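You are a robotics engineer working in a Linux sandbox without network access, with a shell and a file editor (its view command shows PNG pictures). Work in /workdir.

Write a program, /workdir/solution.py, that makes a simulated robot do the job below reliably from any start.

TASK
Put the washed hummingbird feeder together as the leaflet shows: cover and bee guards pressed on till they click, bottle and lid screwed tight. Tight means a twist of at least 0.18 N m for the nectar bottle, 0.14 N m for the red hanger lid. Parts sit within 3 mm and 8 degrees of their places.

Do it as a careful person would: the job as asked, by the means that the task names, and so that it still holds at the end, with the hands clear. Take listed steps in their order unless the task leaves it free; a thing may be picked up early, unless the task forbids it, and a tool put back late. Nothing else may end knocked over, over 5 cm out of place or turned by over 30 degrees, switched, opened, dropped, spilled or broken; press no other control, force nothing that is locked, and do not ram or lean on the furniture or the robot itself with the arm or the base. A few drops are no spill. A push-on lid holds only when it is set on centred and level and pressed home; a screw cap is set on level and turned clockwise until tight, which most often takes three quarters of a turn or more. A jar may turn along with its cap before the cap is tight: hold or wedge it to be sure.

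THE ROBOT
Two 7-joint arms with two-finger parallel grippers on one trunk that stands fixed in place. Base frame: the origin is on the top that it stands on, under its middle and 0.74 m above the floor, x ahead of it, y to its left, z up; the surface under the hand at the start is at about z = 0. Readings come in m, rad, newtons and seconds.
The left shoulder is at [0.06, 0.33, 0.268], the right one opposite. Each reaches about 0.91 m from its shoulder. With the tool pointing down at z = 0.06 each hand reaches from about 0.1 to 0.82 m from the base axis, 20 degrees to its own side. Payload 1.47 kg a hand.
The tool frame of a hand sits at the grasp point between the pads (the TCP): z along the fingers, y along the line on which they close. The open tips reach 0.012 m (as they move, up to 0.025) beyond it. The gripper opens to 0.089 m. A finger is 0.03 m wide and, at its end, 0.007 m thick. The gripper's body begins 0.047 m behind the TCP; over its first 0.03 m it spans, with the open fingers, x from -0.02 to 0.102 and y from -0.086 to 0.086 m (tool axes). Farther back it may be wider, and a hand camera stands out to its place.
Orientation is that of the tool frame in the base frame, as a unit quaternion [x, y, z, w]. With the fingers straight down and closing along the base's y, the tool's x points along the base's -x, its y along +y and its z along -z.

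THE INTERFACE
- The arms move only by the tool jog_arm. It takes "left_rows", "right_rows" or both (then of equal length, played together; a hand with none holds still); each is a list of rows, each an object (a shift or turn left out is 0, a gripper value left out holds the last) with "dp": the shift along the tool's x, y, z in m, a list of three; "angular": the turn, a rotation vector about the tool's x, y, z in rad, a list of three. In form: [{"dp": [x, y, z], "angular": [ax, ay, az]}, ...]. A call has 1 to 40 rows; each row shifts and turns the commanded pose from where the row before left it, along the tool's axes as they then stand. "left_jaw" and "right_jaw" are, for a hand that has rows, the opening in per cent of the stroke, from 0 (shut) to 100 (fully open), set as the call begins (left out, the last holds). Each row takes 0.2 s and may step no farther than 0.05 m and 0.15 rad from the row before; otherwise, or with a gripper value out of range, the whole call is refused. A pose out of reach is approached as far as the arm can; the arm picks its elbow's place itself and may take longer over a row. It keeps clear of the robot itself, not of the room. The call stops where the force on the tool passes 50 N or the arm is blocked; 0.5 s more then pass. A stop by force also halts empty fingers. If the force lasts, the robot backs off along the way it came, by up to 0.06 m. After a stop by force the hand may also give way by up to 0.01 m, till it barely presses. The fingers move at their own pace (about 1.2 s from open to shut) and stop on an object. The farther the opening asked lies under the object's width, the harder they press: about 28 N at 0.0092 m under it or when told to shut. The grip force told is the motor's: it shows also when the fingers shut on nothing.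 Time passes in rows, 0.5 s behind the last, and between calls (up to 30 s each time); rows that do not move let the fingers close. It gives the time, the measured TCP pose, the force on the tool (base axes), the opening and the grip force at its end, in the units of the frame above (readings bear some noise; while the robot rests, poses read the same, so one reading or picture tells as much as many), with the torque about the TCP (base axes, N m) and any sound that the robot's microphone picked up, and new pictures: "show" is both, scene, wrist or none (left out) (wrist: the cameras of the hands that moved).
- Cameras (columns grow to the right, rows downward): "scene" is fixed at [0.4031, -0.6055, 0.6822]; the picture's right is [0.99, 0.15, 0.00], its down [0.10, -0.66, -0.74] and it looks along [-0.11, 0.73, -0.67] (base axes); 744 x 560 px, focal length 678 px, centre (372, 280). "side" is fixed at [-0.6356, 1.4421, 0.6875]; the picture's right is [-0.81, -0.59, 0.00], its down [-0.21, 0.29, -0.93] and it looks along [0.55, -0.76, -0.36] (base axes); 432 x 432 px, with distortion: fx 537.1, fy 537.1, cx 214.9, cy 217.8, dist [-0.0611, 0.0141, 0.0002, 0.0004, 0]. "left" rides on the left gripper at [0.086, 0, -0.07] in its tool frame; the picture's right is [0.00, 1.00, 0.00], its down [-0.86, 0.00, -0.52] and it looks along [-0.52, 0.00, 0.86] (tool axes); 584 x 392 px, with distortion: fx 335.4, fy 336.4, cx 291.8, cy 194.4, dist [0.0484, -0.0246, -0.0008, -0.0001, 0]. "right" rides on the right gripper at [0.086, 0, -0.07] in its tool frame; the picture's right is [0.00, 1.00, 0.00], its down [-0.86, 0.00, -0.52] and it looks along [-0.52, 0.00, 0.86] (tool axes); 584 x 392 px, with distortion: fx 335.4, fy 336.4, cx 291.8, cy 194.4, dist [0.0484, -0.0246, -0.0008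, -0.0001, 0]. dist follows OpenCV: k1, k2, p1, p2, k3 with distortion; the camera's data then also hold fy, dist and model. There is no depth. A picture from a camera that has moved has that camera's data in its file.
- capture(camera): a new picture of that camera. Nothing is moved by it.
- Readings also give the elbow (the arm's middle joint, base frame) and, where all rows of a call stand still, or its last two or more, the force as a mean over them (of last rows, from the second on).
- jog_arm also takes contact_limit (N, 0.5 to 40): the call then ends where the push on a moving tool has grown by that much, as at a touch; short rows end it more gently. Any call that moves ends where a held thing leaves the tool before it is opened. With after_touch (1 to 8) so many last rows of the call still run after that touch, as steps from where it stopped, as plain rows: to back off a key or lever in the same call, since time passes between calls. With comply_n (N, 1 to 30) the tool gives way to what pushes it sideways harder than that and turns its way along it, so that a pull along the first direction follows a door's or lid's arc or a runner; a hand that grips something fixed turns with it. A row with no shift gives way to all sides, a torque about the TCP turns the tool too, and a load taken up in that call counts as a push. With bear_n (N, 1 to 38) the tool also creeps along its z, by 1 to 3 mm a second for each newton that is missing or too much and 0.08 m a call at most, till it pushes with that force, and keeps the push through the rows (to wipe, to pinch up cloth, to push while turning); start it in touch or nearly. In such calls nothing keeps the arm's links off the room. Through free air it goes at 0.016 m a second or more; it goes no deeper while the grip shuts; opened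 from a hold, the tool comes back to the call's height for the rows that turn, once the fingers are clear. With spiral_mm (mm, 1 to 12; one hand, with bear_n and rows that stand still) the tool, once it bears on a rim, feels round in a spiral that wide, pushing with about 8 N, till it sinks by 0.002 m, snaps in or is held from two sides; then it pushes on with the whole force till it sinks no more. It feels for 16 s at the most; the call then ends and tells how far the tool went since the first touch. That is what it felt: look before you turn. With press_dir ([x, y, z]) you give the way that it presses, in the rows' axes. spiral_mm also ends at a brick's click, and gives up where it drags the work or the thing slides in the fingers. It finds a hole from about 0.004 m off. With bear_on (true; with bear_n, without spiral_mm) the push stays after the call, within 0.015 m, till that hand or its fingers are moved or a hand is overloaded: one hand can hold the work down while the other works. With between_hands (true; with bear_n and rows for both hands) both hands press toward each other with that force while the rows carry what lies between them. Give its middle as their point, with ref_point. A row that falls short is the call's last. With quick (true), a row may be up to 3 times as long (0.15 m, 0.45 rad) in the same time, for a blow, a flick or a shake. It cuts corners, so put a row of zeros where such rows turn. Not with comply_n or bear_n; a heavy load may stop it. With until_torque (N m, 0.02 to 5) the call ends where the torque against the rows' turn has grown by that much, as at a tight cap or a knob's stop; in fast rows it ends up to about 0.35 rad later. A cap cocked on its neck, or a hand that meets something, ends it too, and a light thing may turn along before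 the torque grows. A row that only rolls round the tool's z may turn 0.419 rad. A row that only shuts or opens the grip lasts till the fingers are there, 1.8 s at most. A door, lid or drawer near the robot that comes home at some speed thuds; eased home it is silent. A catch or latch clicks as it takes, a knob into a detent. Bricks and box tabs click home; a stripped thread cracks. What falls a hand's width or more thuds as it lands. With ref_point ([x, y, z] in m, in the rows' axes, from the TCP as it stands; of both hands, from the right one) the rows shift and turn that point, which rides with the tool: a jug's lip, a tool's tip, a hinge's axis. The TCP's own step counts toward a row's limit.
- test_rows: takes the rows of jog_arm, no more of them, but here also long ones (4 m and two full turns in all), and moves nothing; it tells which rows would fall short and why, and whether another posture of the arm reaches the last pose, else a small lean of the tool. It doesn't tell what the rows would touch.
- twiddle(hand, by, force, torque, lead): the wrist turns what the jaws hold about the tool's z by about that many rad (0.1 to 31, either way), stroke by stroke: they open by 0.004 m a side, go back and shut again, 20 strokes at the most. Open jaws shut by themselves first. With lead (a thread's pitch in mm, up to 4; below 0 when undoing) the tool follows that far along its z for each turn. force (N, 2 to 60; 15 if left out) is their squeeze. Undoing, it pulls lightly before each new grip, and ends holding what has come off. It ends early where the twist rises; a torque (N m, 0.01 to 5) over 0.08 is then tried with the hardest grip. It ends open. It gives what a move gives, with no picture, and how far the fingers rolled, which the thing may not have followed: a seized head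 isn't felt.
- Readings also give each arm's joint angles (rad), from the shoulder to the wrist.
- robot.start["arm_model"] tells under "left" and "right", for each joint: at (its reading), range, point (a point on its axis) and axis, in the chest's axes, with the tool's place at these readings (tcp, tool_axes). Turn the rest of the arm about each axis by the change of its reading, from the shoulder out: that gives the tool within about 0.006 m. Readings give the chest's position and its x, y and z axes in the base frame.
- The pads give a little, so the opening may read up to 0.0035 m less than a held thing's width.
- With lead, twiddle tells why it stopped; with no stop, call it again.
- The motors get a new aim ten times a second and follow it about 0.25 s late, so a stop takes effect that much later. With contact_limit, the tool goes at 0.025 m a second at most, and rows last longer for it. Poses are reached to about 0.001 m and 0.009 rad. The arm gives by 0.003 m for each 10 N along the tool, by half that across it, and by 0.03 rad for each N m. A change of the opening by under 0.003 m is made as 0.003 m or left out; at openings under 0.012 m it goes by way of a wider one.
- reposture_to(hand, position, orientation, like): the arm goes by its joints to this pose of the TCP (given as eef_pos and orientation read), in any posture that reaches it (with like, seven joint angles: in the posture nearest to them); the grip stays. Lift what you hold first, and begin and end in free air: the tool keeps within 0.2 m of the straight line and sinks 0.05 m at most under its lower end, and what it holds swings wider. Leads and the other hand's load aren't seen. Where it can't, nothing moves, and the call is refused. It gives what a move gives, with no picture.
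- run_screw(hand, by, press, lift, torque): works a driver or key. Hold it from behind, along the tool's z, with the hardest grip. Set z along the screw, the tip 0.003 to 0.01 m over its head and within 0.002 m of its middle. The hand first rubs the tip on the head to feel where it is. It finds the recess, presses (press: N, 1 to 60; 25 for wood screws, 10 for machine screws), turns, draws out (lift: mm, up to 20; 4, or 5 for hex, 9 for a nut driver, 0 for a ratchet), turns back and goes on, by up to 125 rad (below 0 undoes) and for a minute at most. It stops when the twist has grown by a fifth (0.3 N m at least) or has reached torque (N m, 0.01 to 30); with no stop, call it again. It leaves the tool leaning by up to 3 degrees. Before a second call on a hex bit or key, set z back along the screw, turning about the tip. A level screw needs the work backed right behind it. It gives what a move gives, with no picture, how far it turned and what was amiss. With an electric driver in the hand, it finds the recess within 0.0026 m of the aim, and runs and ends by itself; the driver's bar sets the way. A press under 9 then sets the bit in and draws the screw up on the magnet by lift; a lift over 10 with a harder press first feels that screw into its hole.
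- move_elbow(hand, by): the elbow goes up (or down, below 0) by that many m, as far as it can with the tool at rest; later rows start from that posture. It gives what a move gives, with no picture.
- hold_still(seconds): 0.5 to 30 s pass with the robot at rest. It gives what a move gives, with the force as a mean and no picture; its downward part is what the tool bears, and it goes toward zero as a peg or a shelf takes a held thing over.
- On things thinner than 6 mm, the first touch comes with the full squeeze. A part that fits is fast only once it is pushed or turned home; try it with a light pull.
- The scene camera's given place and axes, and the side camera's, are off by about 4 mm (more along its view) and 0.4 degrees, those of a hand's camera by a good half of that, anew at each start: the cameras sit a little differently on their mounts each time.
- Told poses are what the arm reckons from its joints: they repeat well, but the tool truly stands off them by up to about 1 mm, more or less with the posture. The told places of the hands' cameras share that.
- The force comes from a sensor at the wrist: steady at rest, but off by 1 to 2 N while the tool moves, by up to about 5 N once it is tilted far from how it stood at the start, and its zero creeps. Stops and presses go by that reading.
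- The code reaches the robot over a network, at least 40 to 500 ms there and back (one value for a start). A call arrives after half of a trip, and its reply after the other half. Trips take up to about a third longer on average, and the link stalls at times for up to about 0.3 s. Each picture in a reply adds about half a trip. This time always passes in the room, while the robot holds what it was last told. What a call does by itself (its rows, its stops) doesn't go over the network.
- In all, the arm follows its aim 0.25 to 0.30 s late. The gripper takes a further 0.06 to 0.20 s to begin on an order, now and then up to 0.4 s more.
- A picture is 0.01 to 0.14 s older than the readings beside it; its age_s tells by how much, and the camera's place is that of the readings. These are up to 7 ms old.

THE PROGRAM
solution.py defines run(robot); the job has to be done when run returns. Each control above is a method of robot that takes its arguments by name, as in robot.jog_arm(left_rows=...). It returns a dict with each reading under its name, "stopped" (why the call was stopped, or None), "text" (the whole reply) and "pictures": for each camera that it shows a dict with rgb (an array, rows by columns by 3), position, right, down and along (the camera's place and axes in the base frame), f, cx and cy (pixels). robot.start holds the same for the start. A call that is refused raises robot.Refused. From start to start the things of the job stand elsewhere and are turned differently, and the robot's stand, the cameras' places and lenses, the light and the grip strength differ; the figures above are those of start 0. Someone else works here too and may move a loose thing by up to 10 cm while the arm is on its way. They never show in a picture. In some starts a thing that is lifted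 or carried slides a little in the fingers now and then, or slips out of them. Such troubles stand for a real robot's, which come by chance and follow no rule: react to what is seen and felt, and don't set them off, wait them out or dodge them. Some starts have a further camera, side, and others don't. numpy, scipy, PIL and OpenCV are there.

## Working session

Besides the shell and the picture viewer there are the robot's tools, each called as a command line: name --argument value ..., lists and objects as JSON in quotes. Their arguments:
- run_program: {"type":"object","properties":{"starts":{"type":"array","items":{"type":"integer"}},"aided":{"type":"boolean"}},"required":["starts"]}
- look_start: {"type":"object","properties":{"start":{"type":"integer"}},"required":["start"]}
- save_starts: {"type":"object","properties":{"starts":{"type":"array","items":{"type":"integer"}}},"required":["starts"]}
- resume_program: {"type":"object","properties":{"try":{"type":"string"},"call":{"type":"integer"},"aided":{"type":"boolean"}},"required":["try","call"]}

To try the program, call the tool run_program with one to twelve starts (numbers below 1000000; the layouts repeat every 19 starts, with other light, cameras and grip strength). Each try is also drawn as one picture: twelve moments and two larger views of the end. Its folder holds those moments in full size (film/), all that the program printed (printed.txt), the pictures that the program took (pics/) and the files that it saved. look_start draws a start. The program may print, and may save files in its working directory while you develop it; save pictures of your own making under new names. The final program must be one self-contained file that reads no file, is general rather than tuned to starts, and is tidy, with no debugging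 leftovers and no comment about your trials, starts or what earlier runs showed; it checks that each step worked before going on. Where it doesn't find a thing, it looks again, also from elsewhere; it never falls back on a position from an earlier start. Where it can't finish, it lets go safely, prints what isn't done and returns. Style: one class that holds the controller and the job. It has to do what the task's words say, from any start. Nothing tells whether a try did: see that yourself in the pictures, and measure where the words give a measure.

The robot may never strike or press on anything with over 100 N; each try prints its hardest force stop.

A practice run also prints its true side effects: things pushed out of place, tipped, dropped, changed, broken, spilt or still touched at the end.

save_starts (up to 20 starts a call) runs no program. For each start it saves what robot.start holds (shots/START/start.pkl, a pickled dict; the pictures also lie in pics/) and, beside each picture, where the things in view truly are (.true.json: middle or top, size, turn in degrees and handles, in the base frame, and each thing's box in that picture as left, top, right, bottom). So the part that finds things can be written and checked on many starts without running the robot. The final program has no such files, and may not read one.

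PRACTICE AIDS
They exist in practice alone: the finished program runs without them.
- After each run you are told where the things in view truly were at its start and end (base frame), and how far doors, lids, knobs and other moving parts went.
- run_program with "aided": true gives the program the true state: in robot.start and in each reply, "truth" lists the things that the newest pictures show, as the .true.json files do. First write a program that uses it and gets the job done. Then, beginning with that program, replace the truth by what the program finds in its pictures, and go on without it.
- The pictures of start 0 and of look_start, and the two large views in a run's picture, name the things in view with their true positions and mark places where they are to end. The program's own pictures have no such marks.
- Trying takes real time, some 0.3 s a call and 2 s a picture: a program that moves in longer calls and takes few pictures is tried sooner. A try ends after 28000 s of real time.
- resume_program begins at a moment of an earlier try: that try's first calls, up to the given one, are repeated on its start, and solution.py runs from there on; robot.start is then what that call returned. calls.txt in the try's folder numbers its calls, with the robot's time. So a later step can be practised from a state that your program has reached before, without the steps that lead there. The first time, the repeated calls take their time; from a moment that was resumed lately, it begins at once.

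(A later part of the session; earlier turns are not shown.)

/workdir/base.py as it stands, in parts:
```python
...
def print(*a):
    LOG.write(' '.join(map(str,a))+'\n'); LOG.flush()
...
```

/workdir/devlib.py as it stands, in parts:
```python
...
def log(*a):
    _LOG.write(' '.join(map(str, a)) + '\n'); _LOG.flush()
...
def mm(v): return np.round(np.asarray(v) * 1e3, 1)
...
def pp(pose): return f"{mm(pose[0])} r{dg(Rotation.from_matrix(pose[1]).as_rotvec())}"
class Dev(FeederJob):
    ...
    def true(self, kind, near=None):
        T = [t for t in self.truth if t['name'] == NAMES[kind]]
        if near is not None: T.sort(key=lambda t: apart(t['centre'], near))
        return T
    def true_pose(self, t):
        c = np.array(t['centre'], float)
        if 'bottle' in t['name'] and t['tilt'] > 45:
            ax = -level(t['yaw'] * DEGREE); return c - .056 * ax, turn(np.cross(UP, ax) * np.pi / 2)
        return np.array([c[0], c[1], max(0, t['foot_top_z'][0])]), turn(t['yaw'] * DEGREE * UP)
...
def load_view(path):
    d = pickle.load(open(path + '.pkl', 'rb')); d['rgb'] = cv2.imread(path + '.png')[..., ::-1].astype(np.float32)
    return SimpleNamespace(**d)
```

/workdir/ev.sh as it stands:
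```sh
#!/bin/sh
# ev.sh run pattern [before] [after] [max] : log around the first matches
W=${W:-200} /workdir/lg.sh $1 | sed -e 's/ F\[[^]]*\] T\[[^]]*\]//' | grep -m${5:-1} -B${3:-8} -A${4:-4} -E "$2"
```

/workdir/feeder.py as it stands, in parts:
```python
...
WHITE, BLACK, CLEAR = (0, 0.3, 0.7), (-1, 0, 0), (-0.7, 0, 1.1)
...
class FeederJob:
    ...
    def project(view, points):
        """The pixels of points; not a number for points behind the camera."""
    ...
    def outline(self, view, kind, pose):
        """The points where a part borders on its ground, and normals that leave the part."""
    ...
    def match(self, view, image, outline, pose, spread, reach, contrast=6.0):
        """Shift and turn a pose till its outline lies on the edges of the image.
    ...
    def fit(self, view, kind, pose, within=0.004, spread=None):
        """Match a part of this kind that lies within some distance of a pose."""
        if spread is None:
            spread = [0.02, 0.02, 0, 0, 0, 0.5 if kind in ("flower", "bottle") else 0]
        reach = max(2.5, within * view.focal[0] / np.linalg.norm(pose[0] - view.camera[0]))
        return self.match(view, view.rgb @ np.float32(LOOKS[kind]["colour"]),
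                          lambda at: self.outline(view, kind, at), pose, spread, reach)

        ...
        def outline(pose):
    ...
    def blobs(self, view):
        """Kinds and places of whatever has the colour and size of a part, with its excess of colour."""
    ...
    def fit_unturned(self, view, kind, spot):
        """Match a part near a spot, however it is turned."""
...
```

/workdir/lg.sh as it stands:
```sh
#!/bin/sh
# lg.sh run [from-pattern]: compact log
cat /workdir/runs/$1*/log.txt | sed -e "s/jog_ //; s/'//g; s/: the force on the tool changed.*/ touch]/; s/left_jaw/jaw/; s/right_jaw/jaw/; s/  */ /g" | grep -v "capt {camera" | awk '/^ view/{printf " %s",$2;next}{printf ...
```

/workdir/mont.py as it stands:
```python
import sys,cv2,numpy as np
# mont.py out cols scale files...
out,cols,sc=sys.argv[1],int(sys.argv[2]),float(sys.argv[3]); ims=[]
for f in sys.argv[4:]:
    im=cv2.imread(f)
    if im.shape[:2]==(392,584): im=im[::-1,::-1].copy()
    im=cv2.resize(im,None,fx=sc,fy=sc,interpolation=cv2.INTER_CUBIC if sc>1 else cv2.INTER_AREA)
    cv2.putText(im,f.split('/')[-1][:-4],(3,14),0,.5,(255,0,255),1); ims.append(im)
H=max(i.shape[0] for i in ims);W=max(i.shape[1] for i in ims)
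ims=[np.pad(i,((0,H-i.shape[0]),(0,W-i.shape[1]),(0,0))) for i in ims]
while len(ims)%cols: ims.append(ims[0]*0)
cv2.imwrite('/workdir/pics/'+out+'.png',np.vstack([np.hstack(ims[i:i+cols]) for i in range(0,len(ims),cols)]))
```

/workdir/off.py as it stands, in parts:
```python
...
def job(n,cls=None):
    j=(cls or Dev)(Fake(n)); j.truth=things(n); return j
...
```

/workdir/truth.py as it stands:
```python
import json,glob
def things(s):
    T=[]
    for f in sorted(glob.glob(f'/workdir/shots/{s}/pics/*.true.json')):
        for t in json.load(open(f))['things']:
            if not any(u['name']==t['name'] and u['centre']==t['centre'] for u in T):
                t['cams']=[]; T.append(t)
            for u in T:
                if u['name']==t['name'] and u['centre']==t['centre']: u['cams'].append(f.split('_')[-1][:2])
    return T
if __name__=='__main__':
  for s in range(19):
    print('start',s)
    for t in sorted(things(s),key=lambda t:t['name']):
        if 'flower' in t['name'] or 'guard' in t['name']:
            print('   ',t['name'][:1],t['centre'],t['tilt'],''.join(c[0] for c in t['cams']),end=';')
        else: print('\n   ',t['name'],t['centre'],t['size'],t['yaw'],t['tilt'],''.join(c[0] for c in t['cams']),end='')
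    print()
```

View /workdir/pics/m1.png

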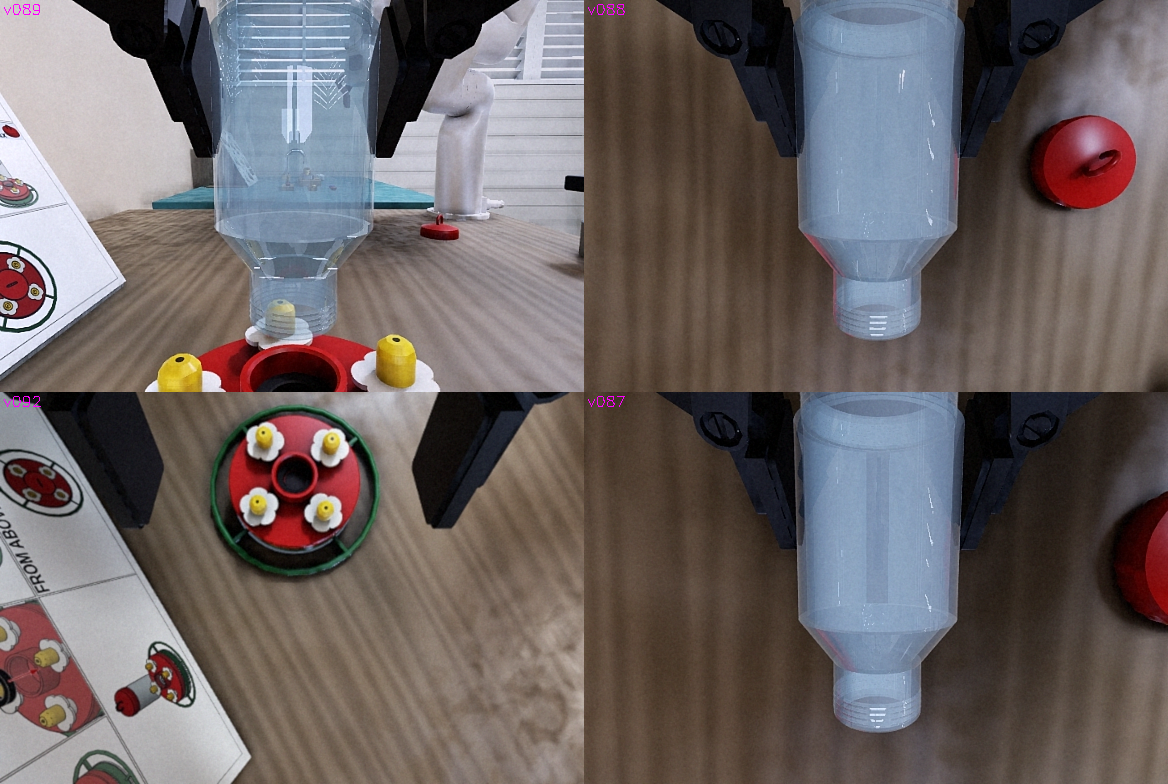

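```bash
cd /workdir && for s in 5 9 10 15 12; do echo == $s; grep "##" runs/021_start$s/log.txt | cut -c1-150; done; W=170 ./ev.sh 021_start5 "slipped" 8 34
```

```text
== 5
## Setback in placing flower 2 of 4: the flower slipped out of the left hand
## Setback in placing flower 4 of 4: the fingers did not get hold of the flower
## Setback in placing flower 4 of 4: the fingers did not get hold of the flower
## Setback in placing flower 4 of 4: the fingers did not get hold of the flower
## Setback in placing flower 4 of 4: the fingers did not get hold of the flower
## Setback in placing flower 4 of 4: the fingers did not get hold of the flower
## Not done: placing flower 4 of 4, placing guard 1 of 4, placing guard 2 of 4, placing guard 3 of 4, placing guard 4 of 4, placing seal 1 of 1, placi
== 9
## Setback in placing perch 1 of 1: the perch does not go into its place
## Setback in placing flower 1 of 4: the flower slipped out of the right hand
## Setback in placing flower 4 of 4: no flower is to be seen
## Setback in placing flower 4 of 4: no flower is to be seen
## Setback in placing flower 4 of 4: no flower is to be seen
## Setback in placing flower 4 of 4: no flower is to be seen
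## Setback in placing flower 4 of 4: no flower is to be seen
## Not done: placing flower 4 of 4, placing guard 1 of 4, placing guard 2 of 4, placing guard 3 of 4, placing guard 4 of 4, placing seal 1 of 1, placi
== 10
## Setback in placing flower 2 of 4: the flower slipped out of the left hand
## Setback in placing flower 4 of 4: the flower does not show where it was
## Setback in placing flower 4 of 4: the flower does not go into its place
## Setback in placing guard 3 of 4: the guard slipped out of the left hand
## Setback in placing guard 4 of 4: the guard is out of reach
## Setback in placing guard 4 of 4: the guard is out of reach
## Setback in placing guard 4 of 4: the guard is out of reach
## Setback in placing guard 4 of 4: the guard is out of reach
## Setback in placing guard 4 of 4: the guard is out of reach
## Not done: placing guard 4 of 4, placing seal 1 of 1, placing bottle 1 of 1, screwing the bottle tight, placing lid 1 of 1, screwing the lid tight
== 15
## Setback in placing flower 1 of 4: the flower slipped out of the left hand
## Setback in placing flower 4 of 4: the fingers did not get hold of the flower
## Setback in placing flower 4 of 4: the fingers did not get hold of the flower
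## Setback in placing flower 4 of 4: the fingers did not get hold of the flower
## Setback in placing flower 4 of 4: the fingers did not get hold of the flower
## Setback in placing flower 4 of 4: the fingers did not get hold of the flower
## Not done: placing flower 4 of 4, placing guard 1 of 4, placing guard 2 of 4, placing guard 3 of 4, placing guard 4 of 4, placing seal 1 of 1, placi
== 12
## Setback in placing perch 1 of 1: the perch has moved
## Setback in placing seal 1 of 1: there is no room to grip the seal
## Setback in placing bottle 1 of 1: the bottle is no longer where it was
## Setback in placing bottle 1 of 1: the bottle is no longer where it was
## Setback in placing bottle 1 of 1: the bottle is no longer where it was
## Setback in placing bottle 1 of 1: the bottle is no longer where it was
## Setback in placing bottle 1 of 1: the bottle is no longer where it was
## Not done: placing bottle 1 of 1, screwing the bottle tight, placing lid 1 of 1, screwing the lid tight
92 t211 l [563.5 153.9 50.1] yaw-210 z[-0.1 -0.2] gap46.4/0.1 
93 t213 {contact_limit: 6} l [564. 153.5 31.3] yaw-210 z[-0.1 -0.2] gap46.4/0.0 
94 t214 {jaw: 29.25} l [563.9 153.5 31.4] yaw-210 z[-0.1 -0.2] gap30.4/18.9 
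95 t216 l [563.9 153.5 31.4] yaw-210 z[-0.1 -0.2] gap30.4/19.1  v041
96 t218 l [563.8 153.8 91.1] yaw-210 z[-0.1 -0.2] gap30.4/18.1  v042
 inhand flower d [-0.3 -0. 0. ] [-0. 0. 0.5] q0.48 seen0.64
 hold flower [563.4 153.7 59.7] r[-0.1 -0.1 59.3] true-own [ 1.6 -0.7 0.3] yaw 149.0 tilt 0
 FORGET flower [563.9 153.8 0. ] r[ 0. 0. 59.5]
## Setback in placing flower 2 of 4: the flower slipped out of the left hand
97 t222 {jaw: 42.74} l [369. 95.4 119.4] yaw62 z[-0.1 0.2] gap38.0/0.1 
98 t224 repo r [ 418.2 -355.6 334.1] yaw-35 z[ 7.3 -0.5] gap88.7/0.1 q[-0.07 -0.52 -0. 2.25 -0. 1.28 0.54] 
99 t226 repo r [ 561.7 -123.7 91. ] yaw-40 z[-0.1 0. ] gap88.7/0.1 q[ 0.38 0.41 0.01 1.92 -0. 0.82 1.09] 
100 t227 r [ 561.5 -124.2 91. ] yaw-40 z[-0.1 0. ] gap88.7/0.1  v043
 measure flower [ 561.8 -125.4 0. ] r[ 0. 0. 14.2] true-own [ 0.2 -0.6 0. ] yaw 32.0 tilt 0
101 t230 {jaw: 51.74} r [ 561.9 -125.6 90.8] yaw-40 z[-0.1 0. ] gap46.4/0.0 
102 t232 r [ 561.6 -125.5 54.1] yaw-40 z[-0.1 0. ] gap46.4/0.0  v044
103 t233 r [ 561.8 -125.4 50.3] yaw-40 z[-0.1 0. ] gap46.4/0.1 
104 t235 {contact_limit: 6} r [ 562.2 -125.4 31. ] yaw-40 z[-0.1 0. ] gap46.4/0.2 
105 t237 {jaw: 29.25} r [ 562.2 -125.4 31.1] yaw-40 z[-0.1 -0.1] gap30.4/16.2 
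106 t238 r [ 562.2 -125.4 31.1] yaw-40 z[-0.1 -0.1] gap30.4/16.3  v045
107 t241 r [ 561.7 -125.4 91.2] yaw-40 z[-0.1 -0.1] gap30.4/16.3  v046
 inhand flower d [-0. -0. 0.] [-0. 0. -0.6] q0.72 seen0.63
 hold flower [ 561.7 -125.3 60.1] r[-0.1 -0. 13.9] true-own [ 0.3 -0.7 -0.1] yaw 32.0 tilt 0
108 t243 repo l [425.3 403.5 211.6] yaw86 z[ 0.1 -0.6] gap38.0/0.2 q[-0.13 -0.31 -0.07 2.4 -0.01 1.05 1.31] 
109 t246 repo l [226. 615.4 300.3] yaw-250 z[0. 0.] gap38.0/0.0 q[-1.02 -0.51 -0.02 2.31 -0.01 1.34 0.88] 
110 t248 repo r [477.9 -2.3 101.1] yaw-80 z[-0.2 -0.6] gap30.4/16.5 q[ 0.89 0.37 -0.24 1.95 0.1 0.84 1.99] 
111 t250 repo r [365.3 96.1 119. ] yaw-120 z[-0.1 0.1] gap30.4/16.3 q[ 1.38 0.34 -0.47 1.98 0.2 0.87 2.9 ] 
112 t251 r [365.7 96. 119. ] yaw-120 z[-0.1 0.1] gap30.4/16.6  v047
 inhand flower d [-0. -0. -0.] [-0. 0. -0.4] q0.82 seen0.63
 hold flower [365.8 96. 87.9] r[ -0.1 -0. -66.6] true-own [ 0.2 -0. 0.1] yaw -48.0 tilt 0
 feeder cover [345.8 59.9 22. ] r[ 0. 0. -30.1] true-own [0.2 0.1 0. ] yaw -75.0 tilt 0
113 t253 r [366. 95.7 92.5] yaw-120 z[-0.1 0.1] gap30.4/16.7 
114 t257 {contact_limit: 2.5} r [366.1 96. 65.5] yaw-120 z[-0.1 0.1] gap30.4/15.9 ["stopped in row 16 (right hand) touch]
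115 t258 {jaw: 43.87} r [366.1 96. 65.4] yaw-120 z[-0.1 0.1] gap38.8/0.0 
116 t260 r [365.8 94.8 135.6] yaw-120 z[-0.1 0.1] gap38.8/0.1 
 attach flower [366.3 95.3 34. ] r[ 0. 0. -30.1] true-own [0.7 0.7 0. ] yaw -48.0 tilt 0
117 t262 {jaw: 100.0} r [366. 94.8 135.4] yaw-120 z[-0.1 0.1] gap88.7/0.1 
118 t263 r [366. 94.8 135.4] yaw-120 z[-0.1 0.1] gap88.7/0.0  v048
 feeder cover [345.6 59.9 22. ] r[ 0. 0. -30.] true-own [0.4 0.1 0. ] yaw -75.0 tilt 0
119 t267 repo l [435.9 486.5 90.7] yaw-268 z[-0.2 -0.1] gap38.0/0.0 q[-0.45 0.02 0.06 2.45 -0. 0.67 1.21] 
120 t269 {jaw: 100.0} l [436.8 486.3 90.2] yaw-268 z[-0.2 -0.1] gap88.7/0.0 
121 t271 l [436.8 486.3 90.4] yaw-268 z[-0.2 -0.1] gap88.7/0.1  v049
 measure flower [434.5 485.5 0. ] r[ 0. 0. 74.3] true-own [ 0.5 -0.5 0. ] yaw 21.0 tilt 0
```

```bash
cd /workdir && W=170 ./ev.sh 021_start5 "did not get hold" 16 3;  W=170 ./ev.sh 021_start15 "slipped" 8 2; W=170 ./ev.sh 021_start15 "did not get hold" 14 3; sed -n 95,100p runs/021_start5/calls.txt | cut -c1-400
```

```text
 attach flower [309.3 81.3 34. ] r[ 0. 0. -30.1] true-own [ 0.7 -0.3 0. ] yaw 78.0 tilt 0
139 t309 {jaw: 100.0} l [308.6 81.9 135.2] yaw-210 z[ 0.1 -0. ] gap88.7/0.0 
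140 t310 l [308.6 81.9 135.2] yaw-210 z[ 0.1 -0. ] gap88.7/0.0  v054
 feeder cover [344.6 60.7 22. ] r[ 0. 0. -30.] true-own [ 1.4 -0.7 0. ] yaw -75.0 tilt 0
141 t316 repo l [326.9 90.2 355.9] yaw-42 z[ 21.5 -19. ] gap88.7/0.0 q[ 0.72 -0.83 0.01 2.55 0.01 0.9 -0.01] 
142 t317 l [327. 90.1 355.7] yaw-42 z[ 21.5 -19. ] gap88.7/0.0  v055
143 t319 repo l [415.1 80.3 248. ] yaw-45 z[12.1 -8.7] gap88.7/0.0 q[ 0.62 -0.32 -0. 2.39 0. 0.81 -0.18] 
144 t321 repo l [473.3 107.7 90.3] yaw-49 z[-0.1 0. ] gap88.7/0.0 q[ 0.55 0.2 -0.06 2.22 0.02 0.72 -0.37] 
145 t322 l [472.9 107.6 90.6] yaw-49 z[0. 0.1] gap88.7/0.1  v056
 measure flower [475.8 106.1 0. ] r[ 0. 0. -32.6] true-own [-2.8 2.9 0. ] yaw 165.0 tilt 180
146 t325 {jaw: 51.74} l [475.9 105.6 91.1] yaw-51 z[0. 0.1] gap46.4/0.1 
147 t327 l [475.5 106.2 54.1] yaw-51 z[0. 0.1] gap46.4/0.0  v057
148 t328 l [475.8 106.2 50. ] yaw-50 z[0. 0.1] gap46.4/0.1 
149 t330 {contact_limit: 6} l [476. 105.9 31. ] yaw-50 z[0. 0.1] gap46.4/0.1 
150 t332 {jaw: 29.25} l [476. 105.9 31. ] yaw-50 z[0. 0.1] gap26.4/0.0 
151 t333 l [476. 105.9 31. ] yaw-50 z[0. 0.1] gap26.4/0.0  v058
## Setback in placing flower 4 of 4: the fingers did not get hold of the flower
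152 t334 {jaw: 43.19} l [476. 105.9 30.9] yaw-50 z[0. 0.1] gap38.4/0.1 
153 t336 l [476.2 105.5 91.5] yaw-50 z[ 0.1 -0. ] gap38.4/0.0 
154 t337 {jaw: 100.0} l [475.8 105.9 91.1] yaw-50 z[ 0.1 -0. ] gap88.7/0.0 
 measure flower [667.7 -18.9 0. ] r[ 0. 0. 37.5] true-own [-0.7 -0.1 0. ] yaw 127.0 tilt 0
77 t189 {jaw: 51.74} l [667.9 -19. 90.8] yaw-17 z[0.1 0.2] gap46.4/0.0 
78 t191 l [667.4 -18.8 54. ] yaw-17 z[0.1 0.2] gap46.4/0.1  v032
79 t193 l [667.5 -18.9 50.1] yaw-17 z[0.2 0.1] gap46.4/0.0 
80 t195 {contact_limit: 6} l [667.7 -19. 31.4] yaw-17 z[0.2 0.1] gap46.4/0.2 
81 t196 {jaw: 29.25} l [667.7 -19. 31.4] yaw-17 z[0.2 0.1] gap30.5/18.7 
82 t198 l [667.7 -19. 31.4] yaw-17 z[0.1 0.2] gap30.5/18.5  v033
 FORGET flower [667.5 -19. 0. ] r[ 0. 0. 37.4]
## Setback in placing flower 1 of 4: the flower slipped out of the left hand
83 t201 {jaw: 41.39} l [667.6 -18.9 82. ] yaw-17 z[-0.1 -0.2] gap36.7/0.1 
84 t203 repo l [665.2 41.3 91.5] yaw12 z[ 0. -0.2] gap36.7/0.0 q[ 0.44 0.84 0.02 1.2 -0.01 1.1 0.65] 
160 t364 {jaw: 100.0} r [521.7 10. 134.4] yaw-31 z[ 0.2 -0.2] gap88.8/0.2 
161 t366 r [521.6 10. 134.4] yaw-31 z[ 0.2 -0.2] gap88.8/0.0  v056
 feeder cover [556.8 -10.5 22. ] r[ 0. 0. -30.5] true-own [-0.8 0.5 -0. ] yaw -165.0 tilt 0
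162 t369 repo r [673.6 -13.5 355.7] yaw27 z[25.5 13. ] gap88.8/0.0 q[ 0.43 0.35 0.05 1.42 -0.03 0.84 0.02] 
163 t371 r [673.6 -13.5 355.6] yaw27 z[25.5 13. ] gap88.8/0.1  v057
164 t374 repo r [668.5 -51.4 91.5] yaw-19 z[ 0.1 -0. ] gap88.8/0.1 q[ 0.44 0.84 -0.01 1.2 0. 1.1 0.76] 
165 t376 r [668. -51.7 91.1] yaw-19 z[ 0.1 -0. ] gap88.8/0.2  v058
 measure flower [669.9 -54.9 0. ] r[ 0. 0. 34.5] true-own [-3.9 0.9 0. ] yaw -127.0 tilt 180
166 t379 {jaw: 51.74} r [670.2 -54.8 91.2] yaw-19 z[0.1 0.1] gap46.4/0.2 
167 t381 r [670. -54.8 53.7] yaw-19 z[0.1 0.1] gap46.4/0.0  v059
168 t382 r [671.4 -55.4 49.8] yaw-20 z[0.1 0.1] gap46.4/0.2 
169 t385 {contact_limit: 6} r [671.3 -55.5 30.7] yaw-20 z[0.1 0.1] gap46.4/0.0 
170 t386 {jaw: 29.25} r [671.3 -55.4 30.8] yaw-20 z[0.1 0.1] gap26.5/0.1 
171 t388 r [671.3 -55.5 30.8] yaw-20 z[0.1 0.1] gap26.5/0.1  v060
## Setback in placing flower 4 of 4: the fingers did not get hold of the flower
172 t389 {jaw: 43.31} r [671.3 -55.4 30.8] yaw-20 z[0.1 0.1] gap38.3/0.0 
173 t391 r [671.7 -55.4 90.7] yaw-20 z[ 0.2 -0. ] gap38.3/0.2 
174 t393 {jaw: 100.0} r [671.3 -55.4 90.9] yaw-20 z[ 0.2 -0. ] gap88.3/0.0 
95 215.7 s jog_arm
96 218.2 s jog_arm
97 220.5 s reposture_to
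98 221.8 s jog_arm
99 223.8 s reposture_to
100 225.8 s reposture_to
```

```bash
cd /workdir && W=150 ./ev.sh 021_start9 "slipped" 7 1; echo; W=150 ./ev.sh 021_start10 "slipped|does not" 7 1 4 | grep -v "inhand\|jaw: 100"; cat runs/021_start9/printed.txt | tail -3 | cut -c1-300; ls runs/021_start9/film
```

```text
84 t200 {contact_limit: 6} r [332.4 80.1 31. ] yaw-138 z[ 0. -0.1] gap46.0/0.1 
85 t202 {jaw: 29.25} r [332.4 80.1 31. ] yaw-138 z[ 0. -0.1] gap30.4/16.6 
86 t203 r [332.4 80.1 31. ] yaw-138 z[ 0. -0.1] gap30.4/16.4  v035
87 t206 r [331.7 79.4 90.8] yaw-138 z[ 0. -0.1] gap30.4/16.4  v036
 inhand flower d [-0.1 0.1 -0. ] [-0. 0. 0.8] q0.75 seen0.65
 hold flower [331.3 79.2 59.8] r[ 0. -0.1 24.1] true-own [ 0.7 -0.2 0.2] yaw -174.0 tilt 0
 FORGET flower [332.1 79.6 0. ] r[ 0. 0. 24.1]
## Setback in placing flower 1 of 4: the flower slipped out of the right hand
88 t208 {jaw: 40.49} r [482.3 27.2 113.3] yaw-196 z[-0.4 -0.1] gap36.0/0.0 

87 t179 {jaw: 29.25} l [552.7 498.4 31.6] yaw70 z[0. 0.] gap30.4/16.4 
88 t181 l [552.7 498.4 31.6] yaw70 z[0. 0.] gap30.4/16.6  v034
89 t183 l [552. 498.8 91.1] yaw70 z[0. 0.] gap30.4/16.2  v035
 hold flower [551.9 498.8 59.5] r[-0. 0. 52.2] true-own [ 0.1 -0.8 0.5] yaw 70.0 tilt 1
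90 t186 repo l [482.7 168.3 113.3] yaw-69 z[-0.3 -0.1] gap30.4/16.2 q[ 0.33 0.11 0.04 2.26 -0. 0.77 -0.84] 
 FORGET flower [552.2 498.6 0. ] r[ 0. 0. 52.]
## Setback in placing flower 2 of 4: the flower slipped out of the left hand
91 t189 {jaw: 40.61} l [325.7 27.2 118.7] yaw-167 z[ 0. -0.1] gap36.0/0.1 
--
134 t282 repo l [225.7 615.2 300.6] yaw-238 z[0.1 0.2] gap88.7/0.1 q[-1.02 -0.51 -0.02 2.31 -0.01 1.34 1.09] 
135 t285 repo r [ 431.1 -367.3 320.9] yaw26 z[14.7 -1.5] gap88.7/0.1 q[-0.09 -0.57 -0. 2.38 -0. 1.08 -0.57] 
136 t287 repo r [329.8 -23.2 356.2] yaw48 z[19.2 21.4] gap88.7/0.1 q[ 0.83 -0.64 0.02 2.44 0.01 0.81 -0. ] 
137 t288 r [329.6 -23. 355.9] yaw49 z[18.8 21.5] gap88.7/0.2  v048
138 t291 repo r [345.2 73.8 90.6] yaw69 z[ 0.2 -0. ] gap88.7/0.1 q[ 0.95 0.27 0.01 2.13 -0.01 0.74 -0.24] 
139 t293 r [345.2 73.6 90.7] yaw69 z[0.3 0. ] gap88.7/0.1  v049
 FORGET flower [345.3 74.4 0. ] r[ 0. 0. -21.2]
## Setback in placing flower 4 of 4: the flower does not show where it was
140 t296 repo r [332.6 45.9 356.3] yaw54 z[16.7 23.2] gap88.7/0.2 q[ 0.9 -0.43 0.04 2.29 0.03 0.76 -0.02] 
--
153 t322 r [317.5 -41.3 92.7] yaw-28 z[0.2 0.2] gap31.3/16.7 
154 t324 {contact_limit: 2.5} r [317.7 -41.3 84.1] yaw-28 z[0.2 0.2] gap31.3/16.2 ["stopped in row 6 (right hand
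155 t325 {contact_limit: 2.5} r [317.7 -41.3 84.1] yaw-28 z[0.2 0.2] gap31.3/16.2 ["stopped in row 2 (right hand
156 t328 {press_dir: [-0.000963575063397042, 0.004366074561118548, 0.9999900044080562], bear_n: 5} r [317.8 -40.9 83.8] yaw-28 z[0.2 0.3] F[-0.6, -0.1
157 t329 {contact_limit: 2.5} r [318. -40.7 83.2] yaw-28 z[0.1 0.2] gap31.3/15.6 ["stopped in row 2 (right hand
158 t331 {press_dir: [0.000975570748870497, 0.0038782935508376313, 0.9999920035184519], bear_n: 8, spiral_mm: 3} r [318.3 -41.3 69.6] yaw-28 z[ 0.1 -0
159 t332 {contact_limit: 2.5} r [318.4 -40.9 69.6] yaw-28 z[ 0.1 -0.3] gap30.7/15.4 ["stopped in row 2 (right han
## Setback in placing flower 4 of 4: the flower does not go into its place
160 t334 r [317.8 -41.1 129.9] yaw-28 z[ 0.2 -0.2] gap30.7/15.2 
--
251 t513 l [555. 205.6 28. ] yaw-240 z[0.1 0.1] gap14.8/28.0  v082
252 t516 l [555.3 205.4 88.1] yaw-240 z[0.1 0.1] gap14.8/28.1  v083
 hold guard [555.5 205.1 60.1] r[ 0.1 -0. 0. ] true-own [ 0.5 -1.1 -0.1] yaw -136.0 tilt 0
253 t518 repo r [ 426.5 -327.7 218.3] yaw-66 z[-0.3 -0.7] gap88.4/0.0 q[-0.06 -0.33 0.06 2.4 0.01 1.08 1.15] 
254 t521 repo r [ 225.4 -615.4 299.9] yaw-104 z[-0.2 -0.1] gap88.4/0.1 q[-1.02 -0.51 -0.02 2.31 -0.01 1.34 0.78]
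 FORGET guard [555. 205.2 0. ] r[0. 0. 0.]
## Setback in placing guard 3 of 4: the guard slipped out of the left hand
255 t524 {jaw: 17.44} l [270.6 -51.5 116.1] yaw68 z[ 0.1 -0.1] gap15.9/0.1 
Setback in placing flower 4 of 4: no flower is to be seen
Setback in placing flower 4 of 4: no flower is to be seen
Not done: placing flower 4 of 4, placing guard 1 of 4, placing guard 2 of 4, placing guard 3 of 4, placing guard 4 of 4, placing seal 1 of 1, placing bottle 1 of 1, screwing the bottle tight, placing lid 1 of 1, screwing the lid tight
00_0s.png
01_1373s.png
02_1553s.png
03_1652s.png
04_1747s.png
05_1790s.png
06_1826s.png
07_1866s.png
08_1919s.png
09_1940s.png
10_1961s.png
11_1974s.png
```

```bash
cd /workdir && python3 holds.py 021 2>&1 | tail -40; cat holds.py
```

```text
021_start0 ['flower[0.3 2.3 0.4]t0', 'bottle[-7.7  1.8  0.3]t90', 'bottle[ 0.4 -0.5  8. ]t0']
021_start10 ['## Setback in placing flower 2 of 4: the flower slipped out of the left hand', 'flower[-0.3  0.8  7.1]t1', 'flower[-1.  -0.7 -4. ]t18', 'flower[-0.8 -0.2 -4.1]t18', 'flower[-1.6  0.3  0.1]t8', '## Setback in placing guard 3 of 4: the guard slipped out of the left hand']
021_start12 []
021_start15 ['perch[ 0.  -0.1 -4.3]t2', '## Setback in placing flower 1 of 4: the flower slipped out of the left hand']
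021_start2 []
021_start5 ['## Setback in placing flower 2 of 4: the flower slipped out of the left hand']
021_start6 ['bottle[ 0.5  1.4 -6.4]t4', 'bottle[  0.7   5.3 -13.4]t12', 'bottle[  0.9   5.1 -12.9]t12', 'bottle[  0.8   7.2 -14.8]t15', 'bottle[  0.7   7.1 -15.2]t15', 'bottle[  0.5 -15.5  -7.7]t71', 'bottle[ 0.1  0.5 -5.3]t2', 'bottle[ 0.3  1.  -5.4]t2', 'bottle[ 0.6  0.2 -6. ]t3', 'bottle[ 0.9  0.4 -5.5]t3', 'bottle[ 0.1  0.  -6.2]t3', 'bottle[  0.6  -0.7 -10.2]t3', 'bottle[  0.5 -10.2  -0.1]t82', 'bottle[ 0.5  0.6 -5.6]t2', 'bottle[-0.   0.2 -5.6]t2', 'bottle[ 0.1  1.2 -5.6]t2', 'bottle[ 0.6  2.7 -6.8]t5', 'bottle[ 0.8  2.2 -6.8]t5', 'bottle[-0.1 -9.6 -4.3]t79', 'bottle[ 0.8  3.1 -3.4]t3', 'bottle[ 0.3  3.4 -5.4]t5', 'bottle[ 0.2  4.7 -7.1]t7', 'bottle[ 0.4 -7.5 -4.5]t78', 'bottle[-0.   2.9 -6.7]t5', 'bottle[ 0.2  3.1 -6.2]t5', 'bottle[ 0.6  2.1 -6.6]t5', 'bottle[ 0.6  2.4 -6.8]t5', 'bottle[-0.   2.1 -6.3]t5']
021_start9 ['## Setback in placing flower 1 of 4: the flower slipped out of the right hand', 'flower[-0.2 -0.2  4.5]t0']
import sys,re,glob,numpy as np
for d in sorted(glob.glob(f'/workdir/runs/{sys.argv[1]}*')):
    out=[]
    for l in open(d+'/log.txt'):
        m=re.match(r'\s+hold (\w+) .*true-own \[(.*?)\] yaw (\S+) tilt (\S+)',l)
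        if m:
            e=np.array(m[2].split(),float); 
            if np.abs(e[:2]).max()>1.6 or abs(e[2])>(4 if m[1]=='perch' else 1.6) or (3<float(m[4])<85): out.append(f'{m[1]}{e}t{m[4]}')
        if l.startswith('##') and 'slip' in l: out.append(l.strip())
    print(d[14:],out)
```

```bash
cd /workdir && W=170 ./ev.sh 021_start12 "no room" 22 3 | grep -v inhand; W=170 ./ev.sh 021_start12 "no longer" 4 0 2
```

```text
272 t550 {contact_limit: 6} l [ 86.5 -50.8 29.7] yaw-225 z[-28.6 28.6] gap45.5/0.0 
273 t552 {jaw: 0.0} l [ 87.1 -51.4 30.9] yaw-225 z[-28.6 28.6] gap15.5/27.6 
274 t553 l [ 87.1 -51.3 30.8] yaw-225 z[-28.6 28.6] gap15.5/27.9  v089
275 t556 l [ 86.5 -50.6 89.8] yaw-225 z[-28.6 28.6] gap15.5/27.7  v090
 hold seal [ 80.9 -45. 59. ] r[0.1 0. 0. ] true-own [ 0.1 -0. -0. ] yaw 142.0 tilt 0
276 t558 repo r [ 392.3 -419. 405.3] yaw-38 z[ 0. -0.3] gap30.0/0.0 q[-0.24 -0.42 -0.01 1.94 -0.01 1.62 0.41] 
277 t560 repo r [ 346.3 -165.9 499.6] yaw15 z[-0.1 0.2] gap30.0/0.1 q[ 0.5 -0.33 0.01 1.57 0.01 1.9 0.26] 
278 t562 repo l [ 125.6 -165.4 90.6] yaw-225 z[-28.6 28.6] gap15.5/28.2 q[ 1.27 0.85 0. 1.25 0.34 1.75 -2.72] 
279 t563 l [ 125.6 -165.4 91. ] yaw-225 z[-28.6 28.6] gap15.5/27.7  v091
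 hold seal [ 120. -159.8 60.2] r[0.1 0. 0. ] true-own [ 0. -0.2 -0.2] yaw 142.0 tilt 0
280 t565 l [ 125.7 -166.1 50.4] yaw-225 z[-28.6 28.6] gap15.5/27.4 
281 t568 {contact_limit: 3} l [ 125.5 -165.1 30.7] yaw-225 z[-28.6 28.6] gap15.5/27.3 ["stopped in row 13 (left hand) touch]
282 t569 {jaw: 50.62} l [ 125.5 -165.1 30.7] yaw-225 z[-28.6 28.6] gap45.5/0.1 
283 t571 l [ 126.1 -165.2 91. ] yaw-225 z[-28.6 28.6] gap45.5/0.1 
284 t572 repo r [ 346.3 -165.7 499.7] yaw22 z[-0.1 0.1] gap30.0/0.1 q[ 0.52 -0.33 -0. 1.57 0. 1.9 0.13] 
285 t574 repo l [ 130.1 -168.2 75.9] yaw-223 z[-13.2 17.1] gap45.5/0.1 q[ 1.37 0.56 -0.01 1.69 0.18 1.25 -2.61] 
286 t575 repo l [ 120. -159.7 86.8] yaw-225 z[-0. -0.1] gap45.5/0.0 q[ 1.43 0.28 0.02 2.13 -0. 0.74 -2.47] 
287 t576 {jaw: 100.0} l [ 120. -159.7 86.7] yaw-225 z[-0. -0.1] gap88.4/0.0 
288 t578 l [ 120. -159.7 86.7] yaw-225 z[-0. -0.1] gap88.4/0.1  v092
 measure seal [ 119.8 -160.5 0. ] r[0. 0. 0.] true-own [ 0.2 -0.5 0. ] yaw 146.0 tilt 0
## Setback in placing seal 1 of 1: there is no room to grip the seal
289 t609 {jaw: 47.24} r [ 346.2 -165.7 499.7] yaw22 z[-0.2 0.2] gap41.9/0.1 
290 t641 repo r [ 346.4 -165.8 300. ] yaw26 z[-0.1 -0. ] gap41.9/0.0 q[ 0.51 -0.51 0. 2.31 0. 1.34 0.06] 
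291 t642 repo l [ 116.8 -157.9 89.1] yaw-225 z[-8.4 8.1] gap88.4/0.1 q[ 1.41 0.37 -0. 1.96 0.15 0.99 -2.61] 
326 t742 repo r [472.6 -58.7 115.4] yaw39 z[ 0.1 -0.1] gap41.9/0.1 q[ 0.52 0.22 0.07 2.11 -0.02 0.81 -0.08] 
327 t743 {jaw: 100.0} r [472.8 -59. 115.6] yaw39 z[ 0.3 -0. ] gap88.8/0.0 
328 t744 r [472.8 -59. 115.7] yaw39 z[ 0.3 -0. ] gap88.8/0.1  v104
 FORGET bottle [ 420.1 -100.7 28. ] r[-51.1 74.1 7.2]
## Setback in placing bottle 1 of 1: the bottle is no longer where it was
--
330 t749 r [461.2 -92.2 355.6] yaw31 z[24.7 14.7] gap88.8/0.2  v105
331 t752 repo r [475.8 -59.6 116.5] yaw41 z[0.1 0. ] gap88.8/0.0 q[ 0.55 0.23 0.03 2.1 -0.01 0.81 -0.13] 
332 t754 r [475.8 -59.6 116.5] yaw41 z[0.1 0. ] gap88.8/0.0  v106
 FORGET bottle [ 424.2 -104.2 28. ] r[-69.6 57.5 -15. ]
## Setback in placing bottle 1 of 1: the bottle is no longer where it was
```

```bash
cd /workdir && python3 mont.py m1 3 0.7 runs/021_start12/v104.png runs/021_start12/v105.png runs/021_start12/v092.png runs/021_start5/v056.png runs/021_start5/v057.png runs/021_start15/v058.png; W=170 ./ev.sh 021_start12 "no room" 0 14 | tail -12;  grep "survey" runs/021_start12/log.txt | cut -c1-120; grep leaflet runs/021_start12/log.txt | head -1; ls -t runs/021_start9/v*.png | sort | tail -1; cat off.py
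```

```text
291 t642 repo l [ 116.8 -157.9 89.1] yaw-225 z[-8.4 8.1] gap88.4/0.1 q[ 1.41 0.37 -0. 1.96 0.15 0.99 -2.61] 
292 t643 l [ 116.9 -157.6 88.9] yaw-225 z[-8.4 8.1] gap88.4/0.1  v093
 measure seal [ 119.9 -160.6 0. ] r[0. 0. 0.] true-own [ 0.1 -0.4 0. ] yaw 146.0 tilt 0
293 t648 {jaw: 50.62} l [ 119.9 -160.9 86.7] yaw-225 z[0. 0.] gap44.9/0.0 
294 t650 l [ 120. -160.8 44.7] yaw-225 z[ 0.1 -0. ] gap44.9/0.0  v094
295 t651 l [ 119.8 -160.3 40.5] yaw-225 z[ 0.1 -0. ] gap44.9/0.0 
296 t653 {contact_limit: 6} l [ 119.8 -160.4 26.2] yaw-225 z[ 0.1 -0. ] gap44.9/0.0 
297 t654 {jaw: 0.0} l [ 119.9 -160.6 27.2] yaw-225 z[ 0.1 -0. ] gap15.2/27.4 
298 t656 l [ 119.9 -160.6 27.2] yaw-225 z[ 0.1 -0. ] gap15.2/27.3  v095
299 t658 l [ 119.9 -159.8 86.7] yaw-225 z[ 0.1 -0. ] gap15.2/28.0  v096
 inhand seal d [-0.1 3.4 -0. ] [ 0. -0. 0.] q0.29 seen0.40
 hold seal [ 119.6 -159.5 59.5] r[ 0.1 -0. 0.1] true-own [ 0.4 -0.5 -0.5] yaw 149.0 tilt 0
   survey trust0.94 blur6 cover [272.5  74.    0. ] r[0. 0. 0.] true-own [-0.5  0.   0. ] yaw -105.0 tilt 0
   survey trust0.82 blur7 lid [ 217.9 -172.6    0. ] r[0. 0. 0.] true-own [ 0.1 -0.4  0. ] yaw -148.0 tilt 0
   survey trust0.90 blur6 basin [385.5 323.    0. ] r[0. 0. 0.] true-own [1.5 0.  0. ] yaw -172.0 tilt 0
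   survey trust0.92 blur7 bottle [ 420.1 -100.7   28. ] r[-51.1  74.1   7.2] true-own [-0.5  0.3 -0. ] yaw -135.0 tilt 9
   survey trust0.95 blur6 flower [459.5 462.3   0. ] r[ 0.   0.  30.1] true-own [ 0.5 -0.3  0. ] yaw -167.0 tilt 0
   survey trust0.95 blur6 flower [339.8 208.9   0. ] r[  0.    0.  -23.4] true-own [-1.8 -0.9  0. ] yaw -151.0 tilt 0
   survey trust0.94 blur6 guard [202.1 233.9   0. ] r[0. 0. 0.] true-own [1.9 1.1 0. ] yaw 59.0 tilt 0
   survey trust0.84 blur6 guard [288.8 304.8   0. ] r[0. 0. 0.] true-own [1.2 0.2 0. ] yaw 122.0 tilt 0
   survey trust0.95 blur6 guard [485.2 286.1   0. ] r[0. 0. 0.] true-own [1.8 0.9 0. ] yaw -120.0 tilt 0
   survey trust0.93 blur6 seal [ 82.7 -45.    0. ] r[0. 0. 0.] true-own [-0.7 -1.   0. ] yaw 142.0 tilt 0
   survey trust0.95 blur6 flower [393.3 574.5   0. ] r[ 0.   0.  30.3] true-own [0.7 0.5 0. ] yaw 121.0 tilt 0
   survey trust0.95 blur6 flower [437.8 516.7   0. ] r[0.  0.  5.3] true-own [1.2 0.3 0. ] yaw 22.0 tilt 0
   survey trust0.95 blur7 guard [451.7  50.2   0. ] r[0. 0. 0.] true-own [-1.7 -0.2  0. ] yaw 177.0 tilt 0
   survey trust0.85 blur6 perch [138.2 492.1   0. ] r[0. 0. 0.] true-own [ 1.8 -0.1 -1. ] yaw 78.0 tilt 0
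leaflet [652.9 287.1   0. ] r[ -0.   -0.  -96.9] (array([1., 0., 0.]), np.float64(0.7827872198351754))
runs/021_start9/v482.png
import pickle,sys
exec(open('/workdir/devlib.py').read())
from truth import things
class Fake:
    class Refused(Exception): pass
    def __init__(s,n): s.start=pickle.load(open(f'/workdir/shots/{n}/start.pkl','rb'))
def job(n,cls=None):
    j=(cls or Dev)(Fake(n)); j.truth=things(n); return j
STARTS=list(range(19))+[19,23,27,42,1003]
```

View /workdir/pics/m1.png

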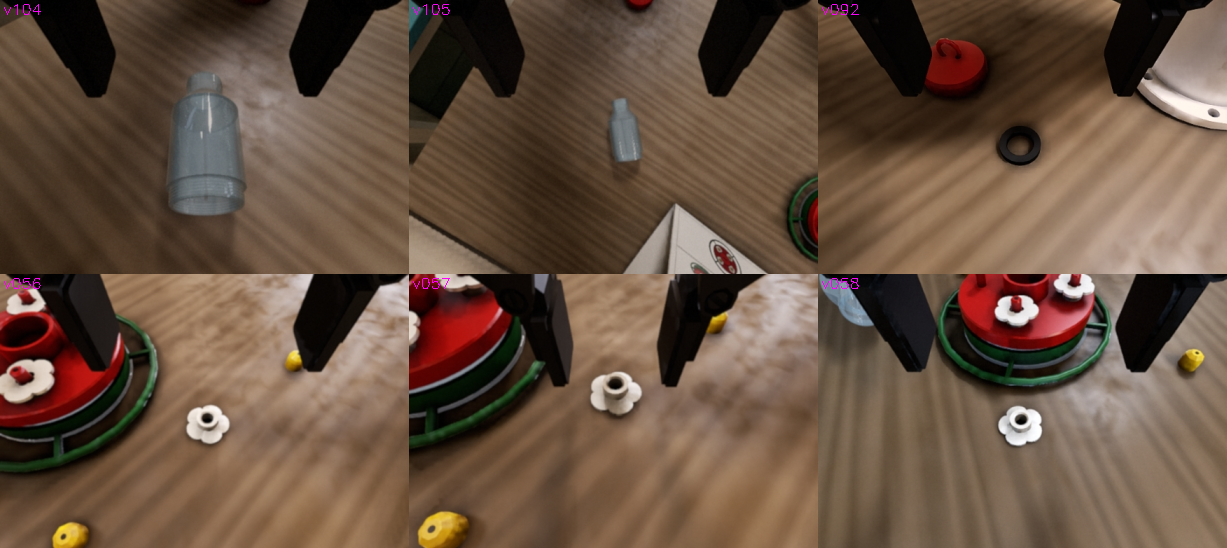

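```bash
cd /workdir && cat > t1.py <<'E'
from off import *
j=job(12); v=load_view('runs/021_start12/v104'); j.truth=v.truth
t=j.true('bottle')[0]; tp=j.true_pose(t); print(pp(tp))
for w in (0.003,0.006,0.01):
    f=j.fit(v,'bottle',tp,w); print(w,pp(f.pose),f.quality,f.seen,f.contrast)
print([(k,mm(s),round(float(e),2)) for k,s,e in j.blobs(v)])
for k,s,e in j.blobs(v):
    if k=='bottle':
        f=j.fit_unturned(v,k,s); print(pp(f.pose),f.quality,f.seen,f.contrast)
pts,n=j.outline(v,'bottle',tp); im=v.rgb[...,::-1].astype(np.uint8).copy(); im=cv2.resize(im,None,fx=2,fy=2)
for p in j.project(v,pts): cv2.circle(im,tuple(np.round(p*2+.5).astype(int)),1,(0,0,255),-1)
c=v.rgb@np.float32(CLEAR); c=cv2.resize(np.clip((c-c.min())*2,0,255).astype(np.uint8),None,fx=2,fy=2)
cv2.imwrite('pics/m1.png',np.hstack([im[100:700,380:800],cv2.cvtColor(c,8)[100:700,380:800]])[::-1,::-1])
E
python3 t1.py
```

```text
[ 423.4 -104.6   28. ] r[-63.6  63.6   0. ]
0.003 [ 420.9 -102.    28. ] r[-62.4  64.9  -1.8] 0.20430107526881722 1.0 3.4075475
0.006 [ 419.5 -100.3   28. ] r[-60.4  66.7  -4.5] 0.20967741935483872 1.0 4.3731184
0.01 [ 419.5 -100.3   28. ] r[-60.4  66.7  -4.5] 0.20967741935483872 1.0 4.3692093
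[('basin', array([454. , -49.2,   0. ]), 2.71), ('bottle', array([478.6, -54.9,   0. ]), 2.27), ('bottle', array([310.5, -79.8,   0. ]), 1.34), ('flower', array([499.6, -40.4,   0. ]), 1.1), ('seal', array([ 242. , -156.7,    0. ]), 1.14)]
[ 419.4 -100.2   28. ] r[-51.2  74.1   7.3] 0.20967741935483872 1.0 4.3367677
[377.2 -79.   28. ] r[  5.  -89.9   5. ] 0.0 0.5038167938931297 1.063944
```

View /workdir/pics/m1.png

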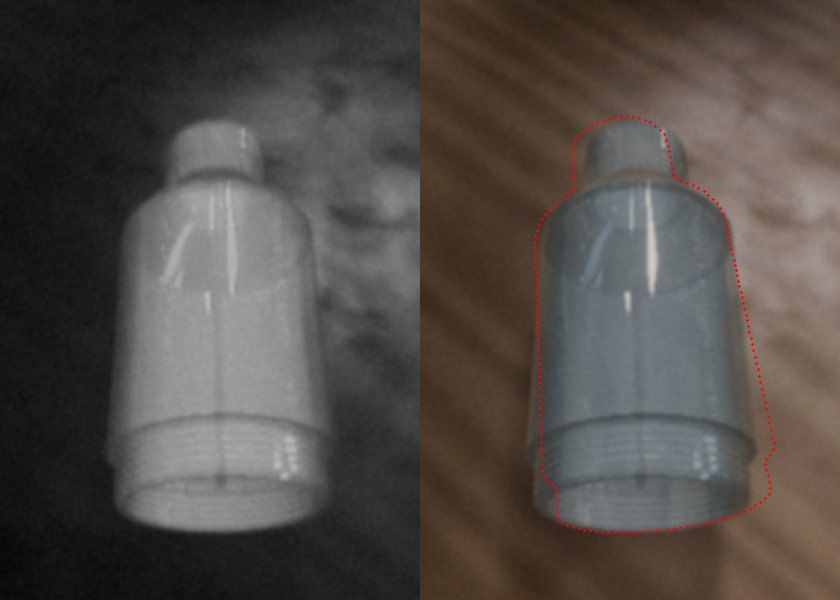

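```bash
cd /workdir; cat > t2.py <<'E'
import re,glob,numpy as np,collections
D=collections.defaultdict(list)
for d in sorted(glob.glob('/workdir/runs/021*')):
    L=open(d+'/log.txt').read().split('\n')
    for i,l in enumerate(L):
        m=re.match(r'\s+inhand (\w+) d \[(.*?)\] \[(.*?)\] q(\S+) seen(\S+)',l)
        if m:
            h=re.match(r'\s+hold (\w+) .*true-own \[(.*?)\] yaw (\S+) tilt (\S+)',L[i+1])
            e=np.array(h[2].split(),float); slid=np.abs(e).max()>2.1
            D[m[1],slid].append((np.abs(np.array(m[2].split(),float)).max(),float(m[4]),float(m[5]),d[-2:],L[i-1].split()[-1]))
for k,v in sorted(D.items()):
    a=np.array([x[:3] for x in v]); print(k,len(v),'d',np.percentile(a[:,0],[0,50,90,100]).round(1),'q',np.percentile(a[:,1],[0,10,50,100]).round(2),'seen',np.percentile(a[:,2],[0,50]).round(2), [x for x in v if k[1] and k[0]!='bottle'])
E
python3 t2.py
```

```text
('basin', np.False_) 4 d [0.1 0.4 0.7 0.8] q [0.51 0.52 0.59 0.66] seen [0.46 0.46] []
('bottle', np.False_) 54 d [0.1 1.5 2.3 3.8] q [0.5  0.66 0.74 0.93] seen [0.43 0.47] []
('bottle', np.True_) 30 d [2.  4.8 8.8 9.5] q [0.2  0.28 0.56 0.77] seen [0.4  0.47] []
('cover', np.False_) 16 d [0.  0.  0.1 0.2] q [0.58 0.66 0.77 1.  ] seen [0.74 0.75] []
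('flower', np.False_) 61 d [0.  0.1 0.3 4.5] q [0.4  0.56 0.8  0.98] seen [0.61 0.64] []
('flower', np.True_) 5 d [0.3 2.4 4.1 4.5] q [0.34 0.36 0.43 0.52] seen [0.63 0.64] [(np.float64(0.3), 0.4, 0.64, 't0', 'v034'), (np.float64(4.5), 0.51, 0.63, '10', 'v040'), (np.float64(0.5), 0.43, 0.67, '10', 'v054'), (np.float64(2.4), 0.34, 0.71, '10', 'v055'), (np.float64(3.5), 0.52, 0.64, 't9', 'v053')]
('guard', np.False_) 49 d [0.1 0.2 0.6 2.3] q [0.22 0.39 0.55 0.96] seen [0.44 0.47] []
('lid', np.False_) 2 d [0.1 0.2 0.3 0.3] q [0.85 0.85 0.85 0.85] seen [0.76 0.76] []
('perch', np.False_) 11 d [0.1 0.9 1.4 5.5] q [0.5  0.52 0.6  0.75] seen [0.39 0.42] []
('perch', np.True_) 10 d [0.1 0.2 1.2 3.2] q [0.53 0.53 0.6  0.83] seen [0.39 0.43] [(np.float64(0.1), 0.56, 0.39, 't0', 'v016'), (np.float64(0.3), 0.62, 0.46, '10', 'v017'), (np.float64(0.1), 0.53, 0.43, '12', 'v024'), (np.float64(1.0), 0.8, 0.42, '15', 'v017'), (np.float64(0.9), 0.83, 0.43, '15', 'v018'), (np.float64(3.2), 0.54, 0.45, '15', 'v023'), (np.float64(0.2), 0.53, 0.48, 't2', 'v012'), (np.float64(0.3), 0.66, 0.43, 't5', 'v024'), (np.float64(0.1), 0.62, 0.49, 't6', 'v016'), (np.float64(0.1), 0.58, 0.39, 't9', 'v019')]
('seal', np.False_) 14 d [2.5 3.8 4.2 4.3] q [0.22 0.25 0.3  0.42] seen [0.36 0.4 ] []
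```

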